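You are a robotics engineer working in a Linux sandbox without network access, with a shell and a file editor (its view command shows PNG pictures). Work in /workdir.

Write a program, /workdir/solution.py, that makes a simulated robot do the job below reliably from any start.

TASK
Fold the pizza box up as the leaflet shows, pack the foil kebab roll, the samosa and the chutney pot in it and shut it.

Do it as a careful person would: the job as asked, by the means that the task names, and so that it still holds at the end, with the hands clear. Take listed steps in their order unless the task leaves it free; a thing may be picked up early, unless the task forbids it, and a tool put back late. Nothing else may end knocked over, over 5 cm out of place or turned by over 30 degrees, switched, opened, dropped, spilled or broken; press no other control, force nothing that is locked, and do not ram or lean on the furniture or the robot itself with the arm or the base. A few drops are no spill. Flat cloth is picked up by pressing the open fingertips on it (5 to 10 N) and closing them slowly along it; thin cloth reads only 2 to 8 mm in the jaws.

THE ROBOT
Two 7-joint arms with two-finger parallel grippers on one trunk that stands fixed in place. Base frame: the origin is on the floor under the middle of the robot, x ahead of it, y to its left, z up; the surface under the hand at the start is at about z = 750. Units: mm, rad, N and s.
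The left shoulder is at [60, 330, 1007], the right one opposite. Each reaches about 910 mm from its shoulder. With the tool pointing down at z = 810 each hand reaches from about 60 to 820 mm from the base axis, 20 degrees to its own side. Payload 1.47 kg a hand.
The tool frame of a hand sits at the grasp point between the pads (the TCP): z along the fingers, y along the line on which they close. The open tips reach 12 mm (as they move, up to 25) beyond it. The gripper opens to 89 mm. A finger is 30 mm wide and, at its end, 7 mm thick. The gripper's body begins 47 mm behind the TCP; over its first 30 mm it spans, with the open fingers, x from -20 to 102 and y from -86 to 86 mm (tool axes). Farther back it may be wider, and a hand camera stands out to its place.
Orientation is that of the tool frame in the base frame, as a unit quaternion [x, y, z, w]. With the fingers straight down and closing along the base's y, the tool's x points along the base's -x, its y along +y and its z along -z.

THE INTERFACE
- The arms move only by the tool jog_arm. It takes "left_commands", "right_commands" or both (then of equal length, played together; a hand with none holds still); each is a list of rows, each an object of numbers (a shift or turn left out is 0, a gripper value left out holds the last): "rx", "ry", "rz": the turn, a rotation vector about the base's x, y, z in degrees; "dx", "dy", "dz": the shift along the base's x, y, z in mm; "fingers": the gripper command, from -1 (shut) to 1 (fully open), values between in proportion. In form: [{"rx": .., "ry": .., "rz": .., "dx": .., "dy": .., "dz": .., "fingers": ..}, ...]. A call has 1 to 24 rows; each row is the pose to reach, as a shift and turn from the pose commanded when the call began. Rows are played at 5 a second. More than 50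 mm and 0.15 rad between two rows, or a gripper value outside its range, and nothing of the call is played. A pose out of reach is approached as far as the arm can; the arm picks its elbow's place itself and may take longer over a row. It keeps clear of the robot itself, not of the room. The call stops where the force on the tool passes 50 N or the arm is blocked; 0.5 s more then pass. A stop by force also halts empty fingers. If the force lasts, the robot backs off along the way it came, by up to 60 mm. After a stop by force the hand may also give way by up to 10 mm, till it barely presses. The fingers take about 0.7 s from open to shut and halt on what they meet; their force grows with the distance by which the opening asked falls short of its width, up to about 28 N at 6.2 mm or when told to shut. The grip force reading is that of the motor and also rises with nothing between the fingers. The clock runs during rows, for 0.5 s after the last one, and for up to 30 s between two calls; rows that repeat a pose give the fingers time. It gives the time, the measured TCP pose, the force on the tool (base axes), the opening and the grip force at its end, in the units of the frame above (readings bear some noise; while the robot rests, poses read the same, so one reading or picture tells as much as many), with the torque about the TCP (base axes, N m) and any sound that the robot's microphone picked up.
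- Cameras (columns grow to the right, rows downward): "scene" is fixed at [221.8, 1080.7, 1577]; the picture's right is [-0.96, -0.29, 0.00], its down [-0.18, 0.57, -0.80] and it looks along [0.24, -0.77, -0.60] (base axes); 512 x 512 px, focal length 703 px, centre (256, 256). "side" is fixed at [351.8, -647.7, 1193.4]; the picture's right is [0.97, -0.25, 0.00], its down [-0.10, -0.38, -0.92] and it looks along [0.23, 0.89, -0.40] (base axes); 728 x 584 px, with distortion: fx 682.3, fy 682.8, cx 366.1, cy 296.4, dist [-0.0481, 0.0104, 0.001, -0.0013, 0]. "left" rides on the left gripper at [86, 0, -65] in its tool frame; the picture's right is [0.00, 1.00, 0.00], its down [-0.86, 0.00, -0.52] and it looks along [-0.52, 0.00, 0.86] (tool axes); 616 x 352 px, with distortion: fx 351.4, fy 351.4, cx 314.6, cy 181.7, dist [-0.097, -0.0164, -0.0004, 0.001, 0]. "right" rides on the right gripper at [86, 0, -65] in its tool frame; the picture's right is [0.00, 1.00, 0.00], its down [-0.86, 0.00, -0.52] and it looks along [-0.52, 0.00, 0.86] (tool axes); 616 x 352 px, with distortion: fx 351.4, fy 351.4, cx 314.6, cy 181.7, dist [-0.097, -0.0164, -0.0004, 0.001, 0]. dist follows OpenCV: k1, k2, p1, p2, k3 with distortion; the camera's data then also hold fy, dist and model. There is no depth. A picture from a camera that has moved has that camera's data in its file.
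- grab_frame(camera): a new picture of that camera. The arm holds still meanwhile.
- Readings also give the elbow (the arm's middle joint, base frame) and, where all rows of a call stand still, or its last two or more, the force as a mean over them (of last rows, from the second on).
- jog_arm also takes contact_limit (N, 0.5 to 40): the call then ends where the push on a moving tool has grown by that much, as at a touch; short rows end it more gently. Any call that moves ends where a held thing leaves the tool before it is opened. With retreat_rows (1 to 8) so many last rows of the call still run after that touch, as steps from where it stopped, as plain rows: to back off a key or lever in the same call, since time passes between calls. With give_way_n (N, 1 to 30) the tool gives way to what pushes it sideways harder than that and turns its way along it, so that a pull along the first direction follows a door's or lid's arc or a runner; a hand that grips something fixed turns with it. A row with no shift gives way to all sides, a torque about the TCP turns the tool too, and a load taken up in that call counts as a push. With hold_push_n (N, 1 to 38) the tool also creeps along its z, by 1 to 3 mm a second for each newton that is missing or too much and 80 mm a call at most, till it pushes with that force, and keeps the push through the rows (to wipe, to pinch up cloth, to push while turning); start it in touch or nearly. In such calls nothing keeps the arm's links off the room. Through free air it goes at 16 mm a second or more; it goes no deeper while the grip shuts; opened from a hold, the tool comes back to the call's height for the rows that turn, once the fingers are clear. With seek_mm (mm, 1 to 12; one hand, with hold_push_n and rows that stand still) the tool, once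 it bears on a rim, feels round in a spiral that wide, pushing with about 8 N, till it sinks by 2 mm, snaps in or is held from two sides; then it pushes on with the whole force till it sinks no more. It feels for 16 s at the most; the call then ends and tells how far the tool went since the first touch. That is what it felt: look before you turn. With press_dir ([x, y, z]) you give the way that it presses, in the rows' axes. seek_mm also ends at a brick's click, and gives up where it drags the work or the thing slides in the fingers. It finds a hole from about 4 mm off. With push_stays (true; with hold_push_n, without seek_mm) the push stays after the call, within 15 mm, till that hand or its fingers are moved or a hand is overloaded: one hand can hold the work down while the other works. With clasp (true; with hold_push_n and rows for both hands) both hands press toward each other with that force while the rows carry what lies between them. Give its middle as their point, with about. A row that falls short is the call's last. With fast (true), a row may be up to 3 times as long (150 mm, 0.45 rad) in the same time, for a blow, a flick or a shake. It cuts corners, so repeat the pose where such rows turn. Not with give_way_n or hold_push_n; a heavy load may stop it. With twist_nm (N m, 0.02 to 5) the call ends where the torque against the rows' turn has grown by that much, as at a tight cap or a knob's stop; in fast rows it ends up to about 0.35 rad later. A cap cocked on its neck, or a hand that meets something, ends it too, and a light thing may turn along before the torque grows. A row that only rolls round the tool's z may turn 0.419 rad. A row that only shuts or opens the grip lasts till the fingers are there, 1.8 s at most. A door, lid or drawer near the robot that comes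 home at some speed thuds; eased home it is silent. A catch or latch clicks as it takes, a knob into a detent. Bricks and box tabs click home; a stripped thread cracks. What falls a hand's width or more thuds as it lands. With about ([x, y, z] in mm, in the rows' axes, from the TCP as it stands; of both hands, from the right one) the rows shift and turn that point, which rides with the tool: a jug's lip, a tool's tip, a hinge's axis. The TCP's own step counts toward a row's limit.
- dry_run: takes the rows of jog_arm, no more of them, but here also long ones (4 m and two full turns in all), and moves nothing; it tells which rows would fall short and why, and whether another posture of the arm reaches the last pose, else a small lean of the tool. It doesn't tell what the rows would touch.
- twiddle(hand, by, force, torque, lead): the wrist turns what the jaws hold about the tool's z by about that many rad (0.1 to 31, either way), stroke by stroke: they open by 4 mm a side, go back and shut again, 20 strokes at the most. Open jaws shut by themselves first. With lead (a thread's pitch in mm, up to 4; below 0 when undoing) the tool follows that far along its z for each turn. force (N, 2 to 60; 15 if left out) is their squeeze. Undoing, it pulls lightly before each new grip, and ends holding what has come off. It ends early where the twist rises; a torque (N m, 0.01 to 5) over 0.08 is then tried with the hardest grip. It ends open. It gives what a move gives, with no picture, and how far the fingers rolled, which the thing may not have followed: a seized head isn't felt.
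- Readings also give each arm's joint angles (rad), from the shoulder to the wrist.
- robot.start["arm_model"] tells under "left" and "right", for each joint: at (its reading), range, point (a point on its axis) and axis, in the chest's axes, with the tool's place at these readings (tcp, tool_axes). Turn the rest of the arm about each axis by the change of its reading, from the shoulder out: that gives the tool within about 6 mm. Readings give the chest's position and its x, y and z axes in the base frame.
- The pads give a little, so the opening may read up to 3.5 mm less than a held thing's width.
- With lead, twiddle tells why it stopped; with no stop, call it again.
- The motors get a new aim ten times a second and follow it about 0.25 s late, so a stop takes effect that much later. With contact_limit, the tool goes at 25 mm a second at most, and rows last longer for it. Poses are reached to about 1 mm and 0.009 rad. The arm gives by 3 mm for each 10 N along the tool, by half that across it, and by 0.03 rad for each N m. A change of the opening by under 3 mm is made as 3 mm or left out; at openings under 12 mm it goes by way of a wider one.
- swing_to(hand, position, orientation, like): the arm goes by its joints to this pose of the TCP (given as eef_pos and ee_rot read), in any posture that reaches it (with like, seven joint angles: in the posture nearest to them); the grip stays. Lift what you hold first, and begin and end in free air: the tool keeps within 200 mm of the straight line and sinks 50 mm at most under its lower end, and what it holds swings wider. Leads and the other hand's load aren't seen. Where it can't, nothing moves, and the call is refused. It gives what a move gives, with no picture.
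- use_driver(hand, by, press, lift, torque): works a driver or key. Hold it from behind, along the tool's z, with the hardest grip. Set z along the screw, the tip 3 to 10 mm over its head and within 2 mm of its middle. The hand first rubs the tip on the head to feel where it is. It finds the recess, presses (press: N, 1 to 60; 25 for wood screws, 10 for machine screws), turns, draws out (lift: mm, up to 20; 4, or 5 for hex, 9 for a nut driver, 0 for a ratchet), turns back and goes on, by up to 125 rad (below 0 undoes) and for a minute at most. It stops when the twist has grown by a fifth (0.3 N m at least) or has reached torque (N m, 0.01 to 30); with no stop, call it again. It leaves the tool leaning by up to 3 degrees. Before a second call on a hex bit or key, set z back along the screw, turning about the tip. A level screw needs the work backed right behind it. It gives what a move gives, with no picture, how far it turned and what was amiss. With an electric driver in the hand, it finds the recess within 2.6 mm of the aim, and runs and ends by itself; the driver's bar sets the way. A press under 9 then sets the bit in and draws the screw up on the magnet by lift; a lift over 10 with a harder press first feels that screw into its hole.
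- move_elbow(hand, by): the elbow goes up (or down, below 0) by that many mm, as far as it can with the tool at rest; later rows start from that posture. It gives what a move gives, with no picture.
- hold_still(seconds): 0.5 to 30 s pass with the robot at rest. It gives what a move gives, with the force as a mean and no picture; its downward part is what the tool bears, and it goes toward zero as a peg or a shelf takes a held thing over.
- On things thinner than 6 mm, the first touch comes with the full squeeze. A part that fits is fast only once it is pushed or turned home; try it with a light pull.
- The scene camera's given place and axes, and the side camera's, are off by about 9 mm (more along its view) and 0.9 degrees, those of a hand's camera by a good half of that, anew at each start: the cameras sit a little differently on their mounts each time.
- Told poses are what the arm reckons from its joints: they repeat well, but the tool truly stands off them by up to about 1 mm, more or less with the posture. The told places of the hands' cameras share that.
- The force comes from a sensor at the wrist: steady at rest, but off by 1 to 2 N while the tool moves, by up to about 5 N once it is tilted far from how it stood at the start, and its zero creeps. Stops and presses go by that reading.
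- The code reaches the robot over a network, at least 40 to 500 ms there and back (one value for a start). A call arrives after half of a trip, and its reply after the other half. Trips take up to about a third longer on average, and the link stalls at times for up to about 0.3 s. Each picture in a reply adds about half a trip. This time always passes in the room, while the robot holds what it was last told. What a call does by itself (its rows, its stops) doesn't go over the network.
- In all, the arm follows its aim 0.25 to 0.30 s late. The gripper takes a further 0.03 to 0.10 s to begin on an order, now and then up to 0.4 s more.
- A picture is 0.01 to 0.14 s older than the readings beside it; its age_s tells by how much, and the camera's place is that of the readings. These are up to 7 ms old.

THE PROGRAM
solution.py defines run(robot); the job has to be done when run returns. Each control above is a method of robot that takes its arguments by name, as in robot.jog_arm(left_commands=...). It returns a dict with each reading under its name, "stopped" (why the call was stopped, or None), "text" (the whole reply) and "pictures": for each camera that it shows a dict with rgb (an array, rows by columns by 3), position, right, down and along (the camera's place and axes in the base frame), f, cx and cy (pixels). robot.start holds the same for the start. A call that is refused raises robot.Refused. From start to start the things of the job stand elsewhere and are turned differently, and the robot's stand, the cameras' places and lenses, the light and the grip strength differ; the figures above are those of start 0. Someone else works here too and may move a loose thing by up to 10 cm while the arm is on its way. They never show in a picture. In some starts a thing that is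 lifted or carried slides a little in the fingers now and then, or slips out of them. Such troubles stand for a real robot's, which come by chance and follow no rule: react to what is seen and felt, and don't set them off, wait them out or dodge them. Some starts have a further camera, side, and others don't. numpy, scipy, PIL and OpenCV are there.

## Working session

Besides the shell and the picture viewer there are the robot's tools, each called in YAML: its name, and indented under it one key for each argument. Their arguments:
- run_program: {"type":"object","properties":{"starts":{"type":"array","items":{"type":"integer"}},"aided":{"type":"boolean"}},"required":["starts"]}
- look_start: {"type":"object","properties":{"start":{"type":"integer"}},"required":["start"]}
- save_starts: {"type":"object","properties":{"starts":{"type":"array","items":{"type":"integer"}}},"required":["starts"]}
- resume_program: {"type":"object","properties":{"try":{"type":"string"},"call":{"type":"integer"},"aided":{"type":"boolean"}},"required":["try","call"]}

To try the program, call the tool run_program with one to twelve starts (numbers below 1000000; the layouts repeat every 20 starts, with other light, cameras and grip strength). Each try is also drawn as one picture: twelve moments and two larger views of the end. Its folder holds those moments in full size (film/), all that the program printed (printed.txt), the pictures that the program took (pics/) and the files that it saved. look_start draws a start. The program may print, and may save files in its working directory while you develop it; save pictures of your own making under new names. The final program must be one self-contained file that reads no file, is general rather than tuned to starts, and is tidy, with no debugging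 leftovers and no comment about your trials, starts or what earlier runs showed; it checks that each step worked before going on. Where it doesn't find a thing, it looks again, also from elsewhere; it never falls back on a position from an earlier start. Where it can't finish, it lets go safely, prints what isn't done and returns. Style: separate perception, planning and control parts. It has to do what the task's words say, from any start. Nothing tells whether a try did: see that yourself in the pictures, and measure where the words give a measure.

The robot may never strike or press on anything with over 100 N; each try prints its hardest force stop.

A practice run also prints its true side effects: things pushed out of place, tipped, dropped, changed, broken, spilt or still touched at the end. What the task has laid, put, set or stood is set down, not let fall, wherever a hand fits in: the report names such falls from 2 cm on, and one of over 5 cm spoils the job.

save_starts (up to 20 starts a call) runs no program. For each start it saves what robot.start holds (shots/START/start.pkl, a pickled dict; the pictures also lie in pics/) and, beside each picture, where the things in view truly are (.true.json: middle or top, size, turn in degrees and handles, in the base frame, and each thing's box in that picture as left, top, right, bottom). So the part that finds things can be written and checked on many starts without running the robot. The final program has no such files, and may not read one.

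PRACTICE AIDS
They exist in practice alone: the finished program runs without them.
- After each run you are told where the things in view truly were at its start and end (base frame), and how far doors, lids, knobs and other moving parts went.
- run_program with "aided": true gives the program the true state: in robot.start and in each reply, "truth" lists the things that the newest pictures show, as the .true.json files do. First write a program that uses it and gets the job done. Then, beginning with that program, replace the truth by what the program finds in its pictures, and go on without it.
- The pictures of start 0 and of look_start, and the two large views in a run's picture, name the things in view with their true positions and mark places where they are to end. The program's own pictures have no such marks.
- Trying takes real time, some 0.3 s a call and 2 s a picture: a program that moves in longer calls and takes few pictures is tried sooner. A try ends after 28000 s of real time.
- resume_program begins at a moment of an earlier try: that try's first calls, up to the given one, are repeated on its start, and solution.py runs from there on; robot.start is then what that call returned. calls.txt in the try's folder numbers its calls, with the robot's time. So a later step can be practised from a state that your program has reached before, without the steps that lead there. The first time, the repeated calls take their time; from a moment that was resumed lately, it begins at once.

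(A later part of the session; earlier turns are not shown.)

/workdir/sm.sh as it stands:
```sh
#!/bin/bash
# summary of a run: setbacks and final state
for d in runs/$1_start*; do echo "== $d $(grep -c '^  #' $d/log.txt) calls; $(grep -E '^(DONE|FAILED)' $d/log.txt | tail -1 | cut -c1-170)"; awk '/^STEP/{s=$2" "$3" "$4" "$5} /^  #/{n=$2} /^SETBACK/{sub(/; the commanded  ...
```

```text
truly, parts that move: pizza box lid turns from 90 (shut) to 0 (open) degrees: 0 at the start, -1.3 to 91 on the way, 91 at the end; pizza box right lid wing turns from 90 (shut) to 0 (open) degrees: 0 at the start, 0 to 96.8 on the way, 88 at the end; pizza box back wall turns from 90 (shut) to 0 (open) degrees: 0 at the start, -0.1 to 90.5 on the way, 90.5 at the end; pizza box right back ear turns from 90 (shut) to 0 (open) degrees: 0 at the start, -76.1 to 156.5 on the way, 90 at the end; pizza box lid flap turns from 90 (shut) to 0 (open) degrees: 0 at the start, 0 to 170.9 on the way, 99.1 at the end; pizza box left lid wing turns from 90 (shut) to 0 (open) degrees: 0 at the start, 0 to 94.4 on the way, 88 at the end; pizza box left back ear turns from 90 (shut) to 0 (open) degrees: 0 at the start, -76.2 to 154.3 on the way, 89.9 at the end; pizza box left front ear turns from 90 (shut) to 0 (open) degrees: -0 at the start, -76.3 to 150.9 on the way, 89.6 at the end
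Setback in the step 'fold the left side up': stopped in row 3 (left hand): the force on the tool passed its limit at 50 N (the readings are from after the stop); the commanded pose is now the measured one
Setback in the step 'fold the left side up': stopped in row 2 (left hand): the force on the tool passed its limit at 50 N (the readings are from after the stop); the commanded pose is now the measured one
Setback in the step 'pack the foil kebab roll': stopped in row 9 (left hand): the force on the tool changed by as much as was asked; the commanded pose now lies on the row's line, as far along as the tool got
Setback in the step 'pack the samosa': the samosa is not in the fingers
Setback in the step 'pack the samosa': stopped in row 10 (left hand): the force on the tool changed by as much as was asked; the commanded pose now lies on the row's line, as far along as the tool got
The box is packed and shut.

start 6: the program ran to its end; ended at 1034 s after 598 calls; force stops 0; side effects: none; picture: runs/063_start6/film.png
truly, at the start (base frame, mm): pizza box middle [527.0, 32.0, 751.0], turned 14.0 degrees; foil kebab roll middle [728.0, 12.0, 764.0], turned -98.0 degrees; pizza box inside top [527.0, 33.0, 753.0], turned 14.0 degrees; samosa middle [704.0, 226.0, 764.0], turned 115.0 degrees; chutney pot middle [712.0, -145.0, 764.0], turned -79.0 degrees; toothpick holder middle [429.0, -211.0, 764.0], turned -46.0 degrees; holder cap middle [404.0, -234.0, 764.0], turned -49.0 degrees; pizza box left front ear middle [441.0, -115.0, 751.0], turned to -0.0 degrees (shut 90.0, open 0.0); pizza box left lid wing middle [365.0, 244.0, 751.0], turned to 0.0 degrees (shut 90.0, open 0.0); pizza box lid middle [471.0, 266.0, 751.0], turned to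 0.0 degrees (shut 90.0, open 0.0); pizza box left back ear middle [384.0, 123.0, 751.0], turned to 0.0 degrees (shut 90.0, open 0.0); pizza box back wall middle [498.0, 151.0, 751.0], turned to 0.0 degrees (shut 90.0, open 0.0); pizza box inner wall middle [570.0, -146.0, 751.0], turned to -0.0 degrees (shut 90.0, open 0.0); pizza box wall top middle [563.0, -117.0, 751.0], turned to -0.0 degrees (shut 90.0, open 0.0); pizza box front wall middle [556.0, -88.0, 751.0], turned to -0.0 degrees (shut 90.0, open 0.0); peach saucer middle [595.0, -245.0, 761.0], turned -90.0 degrees
truly, at the end (base frame, mm): pizza box middle [469.0, 6.0, 751.0], turned 10.0 degrees; foil kebab roll middle [505.0, 30.0, 767.0], turned -79.0 degrees; pizza box inside top [468.0, 7.0, 753.0], turned 10.0 degrees; samosa middle [425.0, 39.0, 767.0], turned 160.0 degrees; chutney pot middle [439.0, -24.0, 767.0], turned -129.0 degrees; holder cap middle [404.0, -234.0, 764.0], turned -49.0 degrees; toothpick holder middle [429.0, -211.0, 764.0], turned -46.0 degrees; curry plate middle [446.0, -367.0, 764.0], turned -50.0 degrees; pizza box left front ear middle [424.0, -97.0, 778.0], turned to 89.6 degrees (shut 90.0, open 0.0); jug lid middle [632.0, -452.0, 970.0], turned 28.0 degrees; pizza box wall top middle [485.0, -87.0, 804.0], turned to 93.5 degrees (shut 90.0, open 0.0); pizza box front wall middle [486.0, -90.0, 778.0], turned to 89.5 degrees (shut 90.0, open 0.0); pizza box inner wall middle [484.0, -83.0, 778.0], turned to 85.7 degrees (shut 90.0, open 0.0); pizza box lid flap middle [483.0, -76.0, 776.0], turned to 98.6 degrees (shut 90.0, open 0.0); pizza box left back ear middle [391.0, 86.0, 778.0], turned to 90.0 degrees (shut 90.0, open 0.0); pizza box back wall middle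 [452.0, 100.0, 778.0], turned to 90.5 degrees (shut 90.0, open 0.0)
truly, parts that move: pizza box left front ear turns from 90 (shut) to 0 (open) degrees: -0 at the start, -75.7 to 151.8 on the way, 89.6 at the end; pizza box left lid wing turns from 90 (shut) to 0 (open) degrees: 0 at the start, 0 to 94.4 on the way, 88.1 at the end; pizza box lid turns from 90 (shut) to 0 (open) degrees: 0 at the start, -1.2 to 91.5 on the way, 91.5 at the end; pizza box left back ear turns from 90 (shut) to 0 (open) degrees: 0 at the start, -75.7 to 151.4 on the way, 90 at the end; pizza box back wall turns from 90 (shut) to 0 (open) degrees: 0 at the start, -0.1 to 90.5 on the way, 90.5 at the end; pizza box inner wall turns from 90 (shut) to 0 (open) degrees: -0 at the start, -0 to 108.9 on the way, 85.7 at the end; pizza box wall top turns from 90 (shut) to 0 (open) degrees: -0 at the start, -0 to 97.6 on the way, 93.5 at the end; pizza box front wall turns from 90 (shut) to 0 (open) degrees: -0 at the start, -0.1 to 90.6 on the way, 89.5 at the end
Setback in the step 'pack the samosa': the samosa is not in the fingers
The box is packed and shut.

start 7: the program ran to its end; ended at 939 s after 577 calls; force stops 0; side effects: none; picture: runs/063_start7/film.png
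truly, at the start (base frame, mm): pizza box middle [552.0, -64.0, 751.0], turned 18.0 degrees; foil kebab roll middle [738.0, -29.0, 764.0], turned -84.0 degrees; pizza box inside top [551.0, -62.0, 753.0], turned 18.0 degrees; samosa middle [740.0, 75.0, 764.0], turned 151.0 degrees; chutney pot middle [747.0, -170.0, 764.0], turned -68.0 degrees; pizza box lid middle [478.0, 166.0, 751.0], turned to 0.0 degrees (shut 90.0, open 0.0); pizza box back wall middle [514.0, 53.0, 751.0], turned to 0.0 degrees (shut 90.0, open 0.0); pizza box left lid wing middle [374.0, 136.0, 751.0], turned to 0.0 degrees (shut 90.0, open 0.0); pizza box left back ear middle [402.0, 17.0, 751.0], turned to 0.0 degrees (shut 90.0, open 0.0); toothpick holder middle [429.0, -311.0, 764.0], turned -46.0 degrees; holder cap middle [404.0, -334.0, 764.0], turned -49.0 degrees; pizza box left front ear middle [476.0, -217.0, 751.0], turned to -0.0 degrees (shut 90.0, open 0.0); pizza box right lid wing middle [580.0, 202.0, 751.0], turned to 0.0 degrees (shut 90.0, open 0.0); pizza box lid flap middle [444.0, 274.0, 751.0], turned to 0.0 degrees (shut 90.0, open 0.0); pizza box right back ear middle [627.0, 89.0, 751.0], turned to 0.0 degrees (shut 90.0, open 0.0); pizza box left side middle [439.0, -100.0, 751.0], turned to 0.0 degrees (shut 90.0, open 0.0)
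truly, at the end (base frame, mm): pizza box middle [471.0, 17.0, 751.0], turned 14.0 degrees; foil kebab roll middle [505.0, 40.0, 767.0], turned -76.0 degrees; pizza box inside top [471.0, 19.0, 753.0], turned 14.0 degrees; samosa middle [431.0, 51.0, 767.0], turned -135.0 degrees; chutney pot middle [443.0, -15.0, 767.0], turned -177.0 degrees; holder cap middle [404.0, -334.0, 764.0], turned -49.0 degrees; toothpick holder middle [429.0, -311.0, 764.0], turned -46.0 degrees; pizza box left front ear middle [433.0, -88.0, 778.0], turned to 89.6 degrees (shut 90.0, open 0.0); pizza box wall top middle [493.0, -73.0, 804.0], turned to 93.3 degrees (shut 90.0, open 0.0); pizza box left back ear middle [389.0, 93.0, 778.0], turned to 90.0 degrees (shut 90.0, open 0.0); pizza box back wall middle [449.0, 111.0, 778.0], turned to 90.5 degrees (shut 90.0, open 0.0); curry plate middle [446.0, -467.0, 764.0], turned -50.0 degrees; pizza box front wall middle [494.0, -77.0, 778.0], turned to 89.5 degrees (shut 90.0, open 0.0); pizza box inner wall middle [493.0, -70.0, 778.0], turned to 85.9 degrees (shut 90.0, open 0.0); pizza box lid flap middle [491.0, -63.0, 777.0], turned to 99.0 degrees (shut 90.0, open 0.0); pizza box left side middle [382.0, -4.0, 778.0], turned to 89.9 degrees (shut 90.0, open 0.0)
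truly, parts that move: pizza box lid turns from 90 (shut) to 0 (open) degrees: 0 at the start, -1.3 to 91.3 on the way, 91.3 at the end; pizza box back wall turns from 90 (shut) to 0 (open) degrees: 0 at the start, -0.3 to 90.5 on the way, 90.5 at the end; pizza box left lid wing turns from 90 (shut) to 0 (open) degrees: 0 at the start, 0 to 92.6 on the way, 88 at the end; pizza box left back ear turns from 90 (shut) to 0 (open) degrees: 0 at the start, -73.7 to 151.3 on the way, 90 at the end; pizza box left front ear turns from 90 (shut) to 0 (open) degrees: -0 at the start, -73.7 to 151 on the way, 89.6 at the end; pizza box right lid wing turns from 90 (shut) to 0 (open) degrees: 0 at the start, 0 to 97.2 on the way, 88 at the end; pizza box lid flap turns from 90 (shut) to 0 (open) degrees: 0 at the start, 0 to 171.4 on the way, 99 at the end; pizza box right back ear turns from 90 (shut) to 0 (open) degrees: 0 at the start, -74.7 to 150.5 on the way, 90 at the end
Setback in the step 'pack the foil kebab roll': stopped in row 8 (right hand): the force on the tool changed by as much as was asked; the commanded pose now lies on the row's line, as far along as the tool got
The box is packed and shut.

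start 8: the program ran to its end; ended at 950 s after 556 calls; force stops 0; side effects: none; picture: runs/063_start8/film.png
truly, at the start (base frame, mm): pizza box middle [491.0, -8.0, 751.0], turned -5.0 degrees; foil kebab roll middle [718.0, 53.0, 764.0], turned -102.0 degrees; pizza box inside top [492.0, -6.0, 753.0], turned -5.0 degrees; samosa middle [730.0, 182.0, 764.0], turned -40.0 degrees; chutney pot middle [715.0, -194.0, 764.0], turned 100.0 degrees; toothpick holder middle [429.0, -261.0, 764.0], turned -46.0 degrees; pizza box wall top middle [478.0, -161.0, 751.0], turned to -0.0 degrees (shut 90.0, open 0.0); pizza box inner wall middle [476.0, -190.0, 751.0], turned to -0.0 degrees (shut 90.0, open 0.0); pizza box front wall middle [481.0, -131.0, 751.0], turned to -0.0 degrees (shut 90.0, open 0.0); pizza box left lid wing middle [405.0, 245.0, 751.0], turned to 0.0 degrees (shut 90.0, open 0.0); holder cap middle [404.0, -284.0, 764.0], turned -49.0 degrees; pizza box left front ear middle [363.0, -120.0, 751.0], turned to -0.0 degrees (shut 90.0, open 0.0); pizza box left back ear middle [384.0, 124.0, 751.0], turned to 0.0 degrees (shut 90.0, open 0.0); pizza box lid middle [512.0, 232.0, 751.0], turned to 0.0 degrees (shut 90.0, open 0.0); pizza box back wall middle [502.0, 115.0, 751.0], turned to 0.0 degrees (shut 90.0, open 0.0); pizza box right front ear middle [599.0, -140.0, 751.0], turned to -0.0 degrees (shut 90.0, open 0.0)
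truly, at the end (base frame, mm): pizza box middle [471.0, 14.0, 751.0], turned 13.0 degrees; foil kebab roll middle [506.0, 40.0, 767.0], turned -77.0 degrees; pizza box inside top [471.0, 16.0, 753.0], turned 13.0 degrees; samosa middle [432.0, 51.0, 767.0], turned -78.0 degrees; chutney pot middle [444.0, -17.0, 767.0], turned 24.0 degrees; holder cap middle [404.0, -284.0, 764.0], turned -49.0 degrees; toothpick holder middle [429.0, -261.0, 764.0], turned -46.0 degrees; pizza box left front ear middle [432.0, -91.0, 778.0], turned to 89.6 degrees (shut 90.0, open 0.0); curry plate middle [446.0, -417.0, 764.0], turned -50.0 degrees; pizza box wall top middle [492.0, -77.0, 804.0], turned to 93.5 degrees (shut 90.0, open 0.0); pizza box left back ear middle [390.0, 91.0, 778.0], turned to 90.0 degrees (shut 90.0, open 0.0); pizza box front wall middle [493.0, -80.0, 778.0], turned to 89.5 degrees (shut 90.0, open 0.0); pizza box back wall middle [450.0, 108.0, 778.0], turned to 90.4 degrees (shut 90.0, open 0.0); jug lid middle [632.0, -502.0, 970.0], turned 28.0 degrees; pizza box inner wall middle [492.0, -73.0, 778.0], turned to 85.8 degrees (shut 90.0, open 0.0); pizza box lid flap middle [490.0, -66.0, 778.0], turned to 98.5 degrees (shut 90.0, open 0.0)
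truly, parts that move: pizza box wall top turns from 90 (shut) to 0 (open) degrees: -0 at the start, -0 to 97.1 on the way, 93.5 at the end; pizza box inner wall turns from 90 (shut) to 0 (open) degrees: -0 at the start, -0 to 109.1 on the way, 85.8 at the end; pizza box front wall turns from 90 (shut) to 0 (open) degrees: -0 at the start, -0.1 to 90.6 on the way, 89.5 at the end; pizza box left lid wing turns from 90 (shut) to 0 (open) degrees: 0 at the start, -0.1 to 92.4 on the way, 88 at the end; pizza box left front ear turns from 90 (shut) to 0 (open) degrees: -0 at the start, -78.9 to 151.8 on the way, 89.6 at the end; pizza box left back ear turns from 90 (shut) to 0 (open) degrees: 0 at the start, -78.8 to 154.8 on the way, 90 at the end; pizza box lid turns from 90 (shut) to 0 (open) degrees: 0 at the start, -1 to 91.1 on the way, 91.1 at the end; pizza box back wall turns from 90 (shut) to 0 (open) degrees: 0 at the start, -0.1 to 90.5 on the way, 90.4 at the end
The box is packed and shut.

start 9: the program ran to its end; ended at 140 s after 66 calls; force stops 1, the hardest at 50 N; side effects: none; picture: runs/063_start9/film.png
truly, at the start (base frame, mm): pizza box middle [553.0, 40.0, 751.0], turned 32.0 degrees; foil kebab roll middle [770.0, 19.0, 764.0], turned -73.0 degrees; pizza box inside top [552.0, 41.0, 753.0], turned 32.0 degrees; samosa middle [772.0, 133.0, 764.0], turned 25.0 degrees; chutney pot middle [761.0, -175.0, 764.0], turned -90.0 degrees; toothpick holder middle [479.0, -311.0, 764.0], turned -46.0 degrees; holder cap middle [454.0, -334.0, 764.0], turned -49.0 degrees; pizza box left front ear middle [516.0, -126.0, 751.0], turned to -0.0 degrees (shut 90.0, open 0.0); pizza box back wall middle [488.0, 145.0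, 751.0], turned to 0.0 degrees (shut 90.0, open 0.0); pizza box lid middle [426.0, 245.0, 751.0], turned to 0.0 degrees (shut 90.0, open 0.0); pizza box left lid wing middle [332.0, 192.0, 751.0], turned to 0.0 degrees (shut 90.0, open 0.0); pizza box left back ear middle [388.0, 82.0, 751.0], turned to 0.0 degrees (shut 90.0, open 0.0); pizza box right lid wing middle [516.0, 305.0, 751.0], turned to 0.0 degrees (shut 90.0, open 0.0); pizza box right back ear middle [589.0, 206.0, 751.0], turned to 0.0 degrees (shut 90.0, open 0.0); pizza box left side middle [452.0, -22.0, 751.0], turned to 0.0 degrees (shut 90.0, open 0.0); pizza box lid flap middle [367.0, 342.0, 751.0], turned to 0.0 degrees (shut 90.0, open 0.0)
truly, at the end (base frame, mm): pizza box middle [558.0, 44.0, 751.0], turned 32.0 degrees; foil kebab roll middle [770.0, 19.0, 764.0], turned -73.0 degrees; pizza box inside top [557.0, 46.0, 753.0], turned 32.0 degrees; samosa middle [772.0, 133.0, 764.0], turned 25.0 degrees; chutney pot middle [761.0, -175.0, 764.0], turned -90.0 degrees; pizza box lid flap middle [368.0, 344.0, 751.0], turned to 0.0 degrees (shut 90.0, open 0.0); holder cap middle [454.0, -334.0, 764.0], turned -49.0 degrees; toothpick holder middle [479.0, -311.0, 764.0], turned -46.0 degrees; pizza box lid middle [429.0, 248.0, 752.0], turned to -0.0 degrees (shut 90.0, open 0.0); pizza box left lid wing middle [336.0, 194.0, 752.0], turned to -0.0 degrees (shut 90.0, open 0.0); pizza box right lid wing middle [518.0, 309.0, 752.0], turned to 0.0 degrees (shut 90.0, open 0.0); pizza box back wall middle [492.0, 149.0, 752.0], turned to 0.0 degrees (shut 90.0, open 0.0); pizza box left front ear middle [523.0, -122.0, 752.0], turned to 1.1 degrees (shut 90.0, open 0.0); curry plate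 middle [496.0, -467.0, 764.0], turned -50.0 degrees; pizza box left back ear middle [393.0, 85.0, 752.0], turned to 0.1 degrees (shut 90.0, open 0.0); pizza box left side middle [458.0, -19.0, 752.0], turned to 0.0 degrees (shut 90.0, open 0.0)
truly, parts that move: pizza box left front ear turns from 90 (shut) to 0 (open) degrees: -0 at the start, -0 to 1.1 on the way, 1.1 at the end; pizza box back wall turns from 90 (shut) to 0 (open) degrees: 0 at the start, 0 to 0.1 on the way, 0 at the end; pizza box lid turns from 90 (shut) to 0 (open) degrees: 0 at the start, -0.1 to 0 on the way, -0 at the end; pizza box left lid wing turns from 90 (shut) to 0 (open) degrees: 0 at the start, 0 to 0 on the way, -0 at the end; pizza box left back ear turns from 90 (shut) to 0 (open) degrees: 0 at the start, 0 to 0.1 on the way, 0.1 at the end; pizza box right lid wing turns from 90 (shut) to 0 (open) degrees: 0 at the start, 0 to 0 on the way, 0 at the end; pizza box right back ear turns from 90 (shut) to 0 (open) degrees: 0 at the start, 0 to 0.4 on the way, 0.4 at the end; pizza box left side turns from 90 (shut) to 0 (open) degrees: 0 at the start, 0 to 1.4 on the way, 0 at the end
Setback in the step 'fold the left side up': stopped in row 3 (left hand): the force on the tool passed its limit at 50 N (the readings are from after the stop); the commanded pose is now the measured one
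Setback in the step 'fold the left side up': the right hand cannot reach [421. -49. 944.]
Setback in the step 'fold the left side up': the right hand cannot reach [421. -49. 944.]
Not done: fold the left side up; fold the right side up; fold the back ears in; fold the front ears in; stand the front wall up and roll it over; fold the lid's right wing up; fold the lid's flap up; fold the lid's left wing up; raise the lid; pack the foil kebab roll; pack the samosa; pack the chutney pot; shut the lid

start 10: the program ran to its end; ended at 1103 s after 606 calls; force stops 0; side effects: none; picture: runs/063_start10/film.png
truly, at the start (base frame, mm): pizza box middle [530.0, 84.0, 751.0], turned 1.0 degrees; foil kebab roll middle [787.0, 88.0, 764.0], turned -109.0 degrees; pizza box inside top [530.0, 86.0, 753.0], turned 1.0 degrees; samosa middle [753.0, 244.0, 764.0], turned 109.0 degrees; chutney pot middle [777.0, -84.0, 764.0], turned -47.0 degrees; jug lid middle [682.0, -452.0, 970.0], turned 28.0 degrees; peach saucer middle [645.0, -245.0, 761.0], turned -90.0 degrees; toothpick holder middle [479.0, -211.0, 764.0], turned -46.0 degrees; pizza box back wall middle [528.0, 207.0, 751.0], turned to 0.0 degrees (shut 90.0, open 0.0); water jug middle [660.0, -464.0, 859.0], turned 28.0 degrees; pizza box left back ear middle [410.0, 204.0, 751.0], turned to 0.0 degrees (shut 90.0, open 0.0); holder cap middle [454.0, -234.0, 764.0], turned -49.0 degrees; pizza box lid middle [526.0, 325.0, 751.0], turned to 0.0 degrees (shut 90.0, open 0.0); pizza box left lid wing middle [418.0, 327.0, 751.0], turned to 0.0 degrees (shut 90.0, open 0.0); curry plate middle [496.0, -367.0, 764.0], turned -50.0 degrees; pizza box inner wall middle [534.0, -98.0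, 751.0], turned to -0.0 degrees (shut 90.0, open 0.0)
truly, at the end (base frame, mm): pizza box middle [532.0, 105.0, 751.0], turned 22.0 degrees; foil kebab roll middle [570.0, 113.0, 767.0], turned -66.0 degrees; pizza box inside top [531.0, 107.0, 753.0], turned 22.0 degrees; samosa middle [484.0, 129.0, 767.0], turned 172.0 degrees; chutney pot middle [504.0, 72.0, 767.0], turned -55.0 degrees; holder cap middle [454.0, -234.0, 764.0], turned -49.0 degrees; toothpick holder middle [479.0, -211.0, 764.0], turned -46.0 degrees; pizza box left back ear middle [440.0, 169.0, 778.0], turned to 90.0 degrees (shut 90.0, open 0.0); pizza box back wall middle [496.0, 195.0, 778.0], turned to 90.5 degrees (shut 90.0, open 0.0); curry plate middle [496.0, -367.0, 764.0], turned -50.0 degrees; pizza box right back ear middle [555.0, 215.0, 778.0], turned to 90.0 degrees (shut 90.0, open 0.0); jug lid middle [682.0, -452.0, 970.0], turned 28.0 degrees; pizza box lid middle [530.0, 110.0, 801.0], turned to 91.4 degrees (shut 90.0, open 0.0); pizza box left lid wing middle [450.0, 74.0, 780.0], turned to 88.0 degrees (shut 90.0, open 0.0); pizza box left side middle [447.0, 71.0, 778.0], turned to 89.9 degrees (shut 90.0, open 0.0); pizza box left front ear middle [509.0, -4.0, 778.0], turned to 89.6 degrees (shut 90.0, open 0.0)
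truly, parts that move: pizza box back wall turns from 90 (shut) to 0 (open) degrees: 0 at the start, -0.2 to 90.5 on the way, 90.5 at the end; pizza box left back ear turns from 90 (shut) to 0 (open) degrees: 0 at the start, -78.9 to 155.9 on the way, 90 at the end; pizza box lid turns from 90 (shut) to 0 (open) degrees: 0 at the start, -1.7 to 91.4 on the way, 91.4 at the end; pizza box left lid wing turns from 90 (shut) to 0 (open) degrees: 0 at the start, -1.8 to 93.1 on the way, 88 at the end; pizza box inner wall turns from 90 (shut) to 0 (open) degrees: -0 at the start, -0 to 109.2 on the way, 85.9 at the end; pizza box wall top turns from 90 (shut) to 0 (open) degrees: -0 at the start, -0 to 96.4 on the way, 93.3 at the end; pizza box right front ear turns from 90 (shut) to 0 (open) degrees: -0 at the start, -75.8 to 149.3 on the way, 89.6 at the end; pizza box front wall turns from 90 (shut) to 0 (open) degrees: -0 at the start, -0.1 to 90.6 on the way, 89.5 at the end
Setback in the step 'pack the foil kebab roll': the box has been moved
The box is packed and shut.

start 11: the program ran to its end; ended at 240 s after 113 calls; force stops 1, the hardest at 50 N; side effects: none; picture: runs/063_start11/film.png
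truly, at the start (base frame, mm): pizza box middle [419.0, 198.0, 751.0], turned 11.0 degrees; foil kebab roll middle [636.0, 44.0, 764.0], turned 90.0 degrees; pizza box inside top [419.0, 200.0, 753.0], turned 11.0 degrees; samosa middle [635.0, 177.0, 764.0], turned -11.0 degrees; chutney pot middle [596.0, -63.0, 764.0], turned -40.0 degrees; toothpick holder middle [329.0, -161.0, 764.0], turned -46.0 degrees; holder cap middle [305.0, -184.0, 764.0], turned -49.0 degrees; pizza box inner wall middle [456.0, 19.0, 751.0], turned to -0.0 degrees (shut 90.0, open 0.0); pizza box wall top middle [450.0, 48.0, 751.0], turned to -0.0 degrees (shut 90.0, open 0.0); pizza box left front ear middle [328.0, 55.0, 751.0], turned to -0.0 degrees (shut 90.0, open 0.0); peach saucer middle [495.0, -195.0, 761.0], turned -90.0 degrees; pizza box front wall middle [444.0, 77.0, 751.0], turned to -0.0 degrees (shut 90.0, open 0.0); pizza box back wall middle [395.0, 319.0, 751.0], turned to 0.0 degrees (shut 90.0, open 0.0); pizza box left back ear middle [280.0, 295.0, 751.0], turned to 0.0 degrees (shut 90.0, open 0.0); pizza box left side middle [304.0, 175.0, 751.0], turned to 0.0 degrees (shut 90.0, open 0.0); pizza box right back ear middle [511.0, 342.0, 751.0], turned to 0.0 degrees (shut 90.0, open 0.0)
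truly, at the end (base frame, mm): pizza box middle [489.0, 219.0, 752.0], turned 16.0 degrees; foil kebab roll middle [648.0, 42.0, 764.0], turned 78.0 degrees; pizza box inside top [488.0, 220.0, 753.0], turned 16.0 degrees; samosa middle [680.0, 193.0, 765.0], turned -30.0 degrees; chutney pot middle [596.0, -63.0, 764.0], turned -40.0 degrees; jug lid middle [532.0, -402.0, 970.0], turned 28.0 degrees; pizza box left back ear middle [351.0, 306.0, 773.0], turned to -0.0 degrees (shut 90.0, open 0.0); curry plate middle [346.0, -317.0, 764.0], turned -50.0 degrees; water jug middle [510.0, -414.0, 859.0], turned 28.0 degrees; holder cap middle [305.0, -184.0, 764.0], turned -49.0 degrees; toothpick holder middle [329.0, -161.0, 764.0], turned -46.0 degrees; pizza box left lid wing middle [316.0, 423.0, 752.0], turned to -0.0 degrees (shut 90.0, open 0.0); pizza box left side middle [386.0, 188.0, 773.0], turned to 53.4 degrees (shut 90.0, open 0.0); pizza box back wall middle [454.0, 337.0, 752.0], turned to -0.1 degrees (shut 90.0, open 0.0); pizza box lid middle [420.0, 450.0, 752.0], turned to 0.1 degrees (shut 90.0, open 0.0); peach saucer middle [495.0, -195.0, 761.0], turned -90.0 degrees
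truly, parts that move: pizza box inner wall turns from 90 (shut) to 0 (open) degrees: -0 at the start, -0 to -0 on the way, 0 at the end; pizza box wall top turns from 90 (shut) to 0 (open) degrees: -0 at the start, -0 to -0 on the way, 0 at the end; pizza box left front ear turns from 90 (shut) to 0 (open) degrees: -0 at the start, -0 to -0 on the way, -0 at the end; pizza box front wall turns from 90 (shut) to 0 (open) degrees: -0 at the start, -0 to 0.2 on the way, 0.1 at the end; pizza box back wall turns from 90 (shut) to 0 (open) degrees: 0 at the start, -0.1 to 0.2 on the way, -0.1 at the end; pizza box left back ear turns from 90 (shut) to 0 (open) degrees: 0 at the start, 0 to 0.1 on the way, -0 at the end; pizza box left side turns from 90 (shut) to 0 (open) degrees: 0 at the start, 0 to 101.8 on the way, 53.4 at the end; pizza box right back ear turns from 90 (shut) to 0 (open) degrees: 0 at the start, 0 to 0.6 on the way, 0.5 at the end
Setback in the step 'fold the left side up': stopped in row 2 (left hand): the force on the tool passed its limit at 50 N (the readings are from after the stop); the commanded pose is now the measured one
Setback in the step 'fold the left side up': the right hand fell short of its aim
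Setback in the step 'fold the left side up': the right hand fell short of its aim
Not done: fold the left side up; fold the right side up; fold the back ears in; fold the front ears in; stand the front wall up and roll it over; fold the lid's right wing up; fold the lid's flap up; fold the lid's left wing up; raise the lid; pack the foil kebab roll; pack the samosa; pack the chutney pot; shut the lid

start 12: the program ran to its end; ended at 891 s after 552 calls; force stops 0; side effects: none; picture: runs/063_start12/film.png
truly, at the start (base frame, mm): pizza box middle [559.0, 16.0, 751.0], turned 20.0 degrees; foil kebab roll middle [753.0, 15.0, 764.0], turned -86.0 degrees; pizza box inside top [558.0, 17.0, 753.0], turned 20.0 degrees; samosa middle [733.0, 162.0, 764.0], turned -9.0 degrees; chutney pot middle [727.0, -178.0, 764.0], turned -25.0 degrees; toothpick holder middle [429.0, -261.0, 764.0], turned -46.0 degrees; holder cap middle [404.0, -284.0, 764.0], turned -49.0 degrees; pizza box left front ear middle [491.0, -140.0, 751.0], turned to -0.0 degrees (shut 90.0, open 0.0); peach saucer middle [595.0, -295.0, 761.0], turned -90.0 degrees; curry plate middle [446.0, -417.0, 764.0], turned -50.0 degrees; pizza box inner wall middle [622.0, -155.0, 751.0], turned to -0.0 degrees (shut 90.0, open 0.0); jug lid middle [632.0, -502.0, 970.0], turned 28.0 degrees; pizza box wall top middle [612.0, -128.0, 751.0], turned to -0.0 degrees (shut 90.0, open 0.0); pizza box front wall middle [602.0, -100.0, 751.0], turned to -0.0 degrees (shut 90.0, open 0.0); pizza box left back ear middle [405.0, 89.0, 751.0], turned to 0.0 degrees (shut 90.0, open 0.0); pizza box left lid wing middle [372.0, 207.0, 751.0], turned to 0.0 degrees (shut 90.0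, open 0.0)
truly, at the end (base frame, mm): pizza box middle [468.0, 10.0, 751.0], turned 9.0 degrees; foil kebab roll middle [505.0, 36.0, 767.0], turned -80.0 degrees; pizza box inside top [468.0, 11.0, 753.0], turned 9.0 degrees; samosa middle [430.0, 53.0, 767.0], turned -21.0 degrees; chutney pot middle [437.0, -22.0, 767.0], turned 14.0 degrees; holder cap middle [404.0, -284.0, 764.0], turned -49.0 degrees; toothpick holder middle [429.0, -261.0, 764.0], turned -46.0 degrees; pizza box left front ear middle [421.0, -92.0, 778.0], turned to 89.6 degrees (shut 90.0, open 0.0); pizza box wall top middle [483.0, -83.0, 804.0], turned to 93.3 degrees (shut 90.0, open 0.0); curry plate middle [446.0, -417.0, 764.0], turned -50.0 degrees; pizza box front wall middle [483.0, -86.0, 778.0], turned to 89.5 degrees (shut 90.0, open 0.0); pizza box inner wall middle [482.0, -79.0, 778.0], turned to 85.9 degrees (shut 90.0, open 0.0); pizza box left back ear middle [392.0, 92.0, 778.0], turned to 90.0 degrees (shut 90.0, open 0.0); pizza box lid flap middle [481.0, -72.0, 776.0], turned to 98.2 degrees (shut 90.0, open 0.0); jug lid middle [632.0, -502.0, 970.0], turned 28.0 degrees; pizza box back wall middle [453.0, 105.0, 778.0], turned to 90.5 degrees (shut 90.0, open 0.0)
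truly, parts that move: pizza box left front ear turns from 90 (shut) to 0 (open) degrees: -0 at the start, -73.9 to 152.6 on the way, 89.6 at the end; pizza box inner wall turns from 90 (shut) to 0 (open) degrees: -0 at the start, -0 to 108.8 on the way, 85.9 at the end; pizza box wall top turns from 90 (shut) to 0 (open) degrees: -0 at the start, -0 to 97 on the way, 93.3 at the end; pizza box front wall turns from 90 (shut) to 0 (open) degrees: -0 at the start, -0.1 to 90.6 on the way, 89.5 at the end; pizza box left back ear turns from 90 (shut) to 0 (open) degrees: 0 at the start, -73.9 to 150.9 on the way, 90 at the end; pizza box left lid wing turns from 90 (shut) to 0 (open) degrees: 0 at the start, -0.2 to 94.8 on the way, 88 at the end; pizza box left side turns from 90 (shut) to 0 (open) degrees: 0 at the start, 0 to 159.6 on the way, 89.6 at the end; pizza box lid turns from 90 (shut) to 0 (open) degrees: 0 at the start, -1.2 to 91.7 on the way, 91.7 at the end
The box is packed and shut.
```

```bash
cd /workdir; ./sm.sh 063
```

```text
== runs/063_start10 522 calls; DONE shut the lid [[532.0, 105.0, 751.0] 22.0 ls=90 rs=90 lfe=90 rfe=90 lbe=90 rbe=90 fw=90 wt=93 iw=86 bw=90 l=91 lf=99 llw=88 rlw=88]
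   #442 pack the foil kebab: the box has been moved  [pack, transfer]
== runs/063_start11 87 calls; FAILED fold the left side up [[461.0, 213.0, 751.0] 14.0 ls=102]
   #34 fold the left side: stopped in row 2 (left hand): the force on the tool passed its limit at 50 N[1921, 1634, 1339, 1294, 1103, 1100, 1077] [fold_flap, prise, go]
   #76 fold the left side: the right hand fell short of its aim  [fold_flap, push_over, go]
   #108 fold the left side: the right hand fell short of its aim  [fold_flap, push_over, go]
== runs/063_start12 479 calls; DONE shut the lid [[468.0, 10.0, 751.0] 9.0 ls=90 rs=90 lfe=90 rfe=90 lbe=90 rbe=90 fw=90 wt=93 iw=86 bw=90 l=92 lf=98 llw=88 rlw=88]
== runs/063_start2 84 calls; FAILED fold the left side up [[500.0, -18.0, 751.0] 2.0 ls=1]
   #34 fold the left side: the finger slipped off the flaps end  [fold_flap, prise]
   #69 fold the left side: the finger slipped off the flaps end  [fold_flap, prise]
   #105 fold the left side: the finger slipped off the flaps end  [fold_flap, prise]
== runs/063_start3 509 calls; DONE shut the lid [[421.0, -40.0, 751.0] 10.0 ls=90 rs=90 lfe=90 rfe=90 lbe=90 rbe=90 fw=90 wt=93 iw=86 bw=90 l=91 lf=96 llw=88 rlw=88]
   #33 fold the left side: stopped in row 2 (left hand): the force on the tool passed its limit at 50 N[1921, 1634, 1339, 1294, 1103, 1100, 1077] [fold_flap, prise, go]
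== runs/063_start4 590 calls; DONE shut the lid [[416.0, -44.0, 751.0] 9.0 ls=90 rs=90 lfe=90 rfe=90 lbe=90 rbe=90 fw=90 wt=94 iw=86 bw=90 l=91 lf=99 llw=88 rlw=88]
   #32 fold the left side: stopped in row 3 (left hand): the force on the tool passed its limit at 50 N[1921, 1634, 1339, 1294, 1103, 1100, 1077] [fold_flap, prise, go]
   #66 fold the left side: stopped in row 2 (left hand): the force on the tool passed its limit at 50 N[1921, 1634, 1339, 1294, 1103, 1100, 1077] [fold_flap, prise, go]
   #489 pack the foil kebab: stopped in row 9 (left hand): the force on the tool changed by as much as was asked[1921, 1742, 1758, 1482, 1103, 1100, 1077] [pack, transfer, pick]
   #554 pack the samosa call: the samosa is not in the fingers  [pack, transfer, carry_along, carry, tighten]
   #577 pack the samosa call: stopped in row 10 (left hand): the force on the tool changed by as much as was asked[1921, 1742, 1758, 1482, 1103, 1100, 1077] [pack, transfer, pick]
== runs/063_start6 517 calls; DONE shut the lid [[469.0, 6.0, 751.0] 10.0 ls=90 rs=90 lfe=90 rfe=90 lbe=90 rbe=90 fw=90 wt=94 iw=86 bw=90 l=92 lf=99 llw=88 rlw=88]
   #466 pack the samosa call: the samosa is not in the fingers  [pack, transfer, carry_along, carry, tighten]
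== runs/063_start7 496 calls; DONE shut the lid [[471.0, 17.0, 751.0] 14.0 ls=90 rs=90 lfe=90 rfe=90 lbe=90 rbe=90 fw=90 wt=93 iw=86 bw=90 l=91 lf=99 llw=88 rlw=88]
   #425 pack the foil kebab: stopped in row 8 (right hand): the force on the tool changed by as much as was asked[1921, 1742, 1758, 1482, 1103, 1100, 1077] [pack, transfer, pick]
== runs/063_start8 483 calls; DONE shut the lid [[471.0, 14.0, 751.0] 13.0 ls=90 rs=90 lfe=90 rfe=90 lbe=90 rbe=90 fw=90 wt=94 iw=86 bw=90 l=91 lf=98 llw=88 rlw=88]
== runs/063_start9 44 calls; FAILED fold the left side up [[558.0, 44.0, 751.0] 32.0 lfe=1 fw=1]
   #32 fold the left side: stopped in row 3 (left hand): the force on the tool passed its limit at 50 N[1921, 1634, 1341, 1294, 1103, 1100, 1077] [fold_flap, prise, go]
   #51 fold the left side: the right hand cannot reach [421. -49. 944.]  [fold_flap, pin_down, bring, swing]
   #66 fold the left side: the right hand cannot reach [421. -49. 944.]  [fold_flap, pin_down, bring, swing]
```

```bash
cd /workdir && ls && wc -l src/*.py && cat sm.sh lg.sh
```

```text
build.py
dev_base.py
dev_flap.py
dev_load.py
dev_tail.py
e1.py
ed.py
exp.py
exp_028.py
exp_043.py
kin.py
lg.sh
mkset.py
mont.py
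pics
plan20.py
runs
shots
sm.sh
solution.py
src
start0
t.py
t10.py
t2.py
t3.py
t4.py
t5.py
t6.py
t7.py
t8.py
t9.py
util.py
v
   90 src/10_geometry.py
  227 src/20_models.py
  245 src/30_perception.py
  152 src/35_table.py
  285 src/40_planning.py
  174 src/50_control.py
   93 src/52_watch.py
  251 src/55_skills.py
  336 src/60_job.py
 1853 total
#!/bin/bash
# summary of a run: setbacks and final state
for d in runs/$1_start*; do echo "== $d $(grep -c '^  #' $d/log.txt) calls; $(grep -E '^(DONE|FAILED)' $d/log.txt | tail -1 | cut -c1-170)"; awk '/^STEP/{s=$2" "$3" "$4" "$5} /^  #/{n=$2} /^SETBACK/{sub(/; the commanded pose[^\[]*/,""); sub(/ \(the readings are from after the stop\)/,""); sub(/line \[[0-9, ]*\]/,""); gsub(/\047/,""); sub(/logged, /,""); sub(/, move, move_both, play/,""); print "   #"n, s":", substr($0,9,190)}' $d/log.txt; done
#!/bin/bash
# lg.sh run 'from' 'to' [width]
sed -n "/$2/,/$3/p" runs/$1/log.txt | sed -E 's/ (ls|rs|lfe|rfe|lbe|rbe)=(8[3-9]|9[0-2])//g; s/ fw=(89|90|91) wt=9[0-9] iw=8[0-9]//; s/, 75[0-2].0\]/]/; s/\.0([],\ ])/\1/g; s/ jog_//; s/  +/ /g; s/; the commanded pose.*//' | cut -c1-${4:-200}
```

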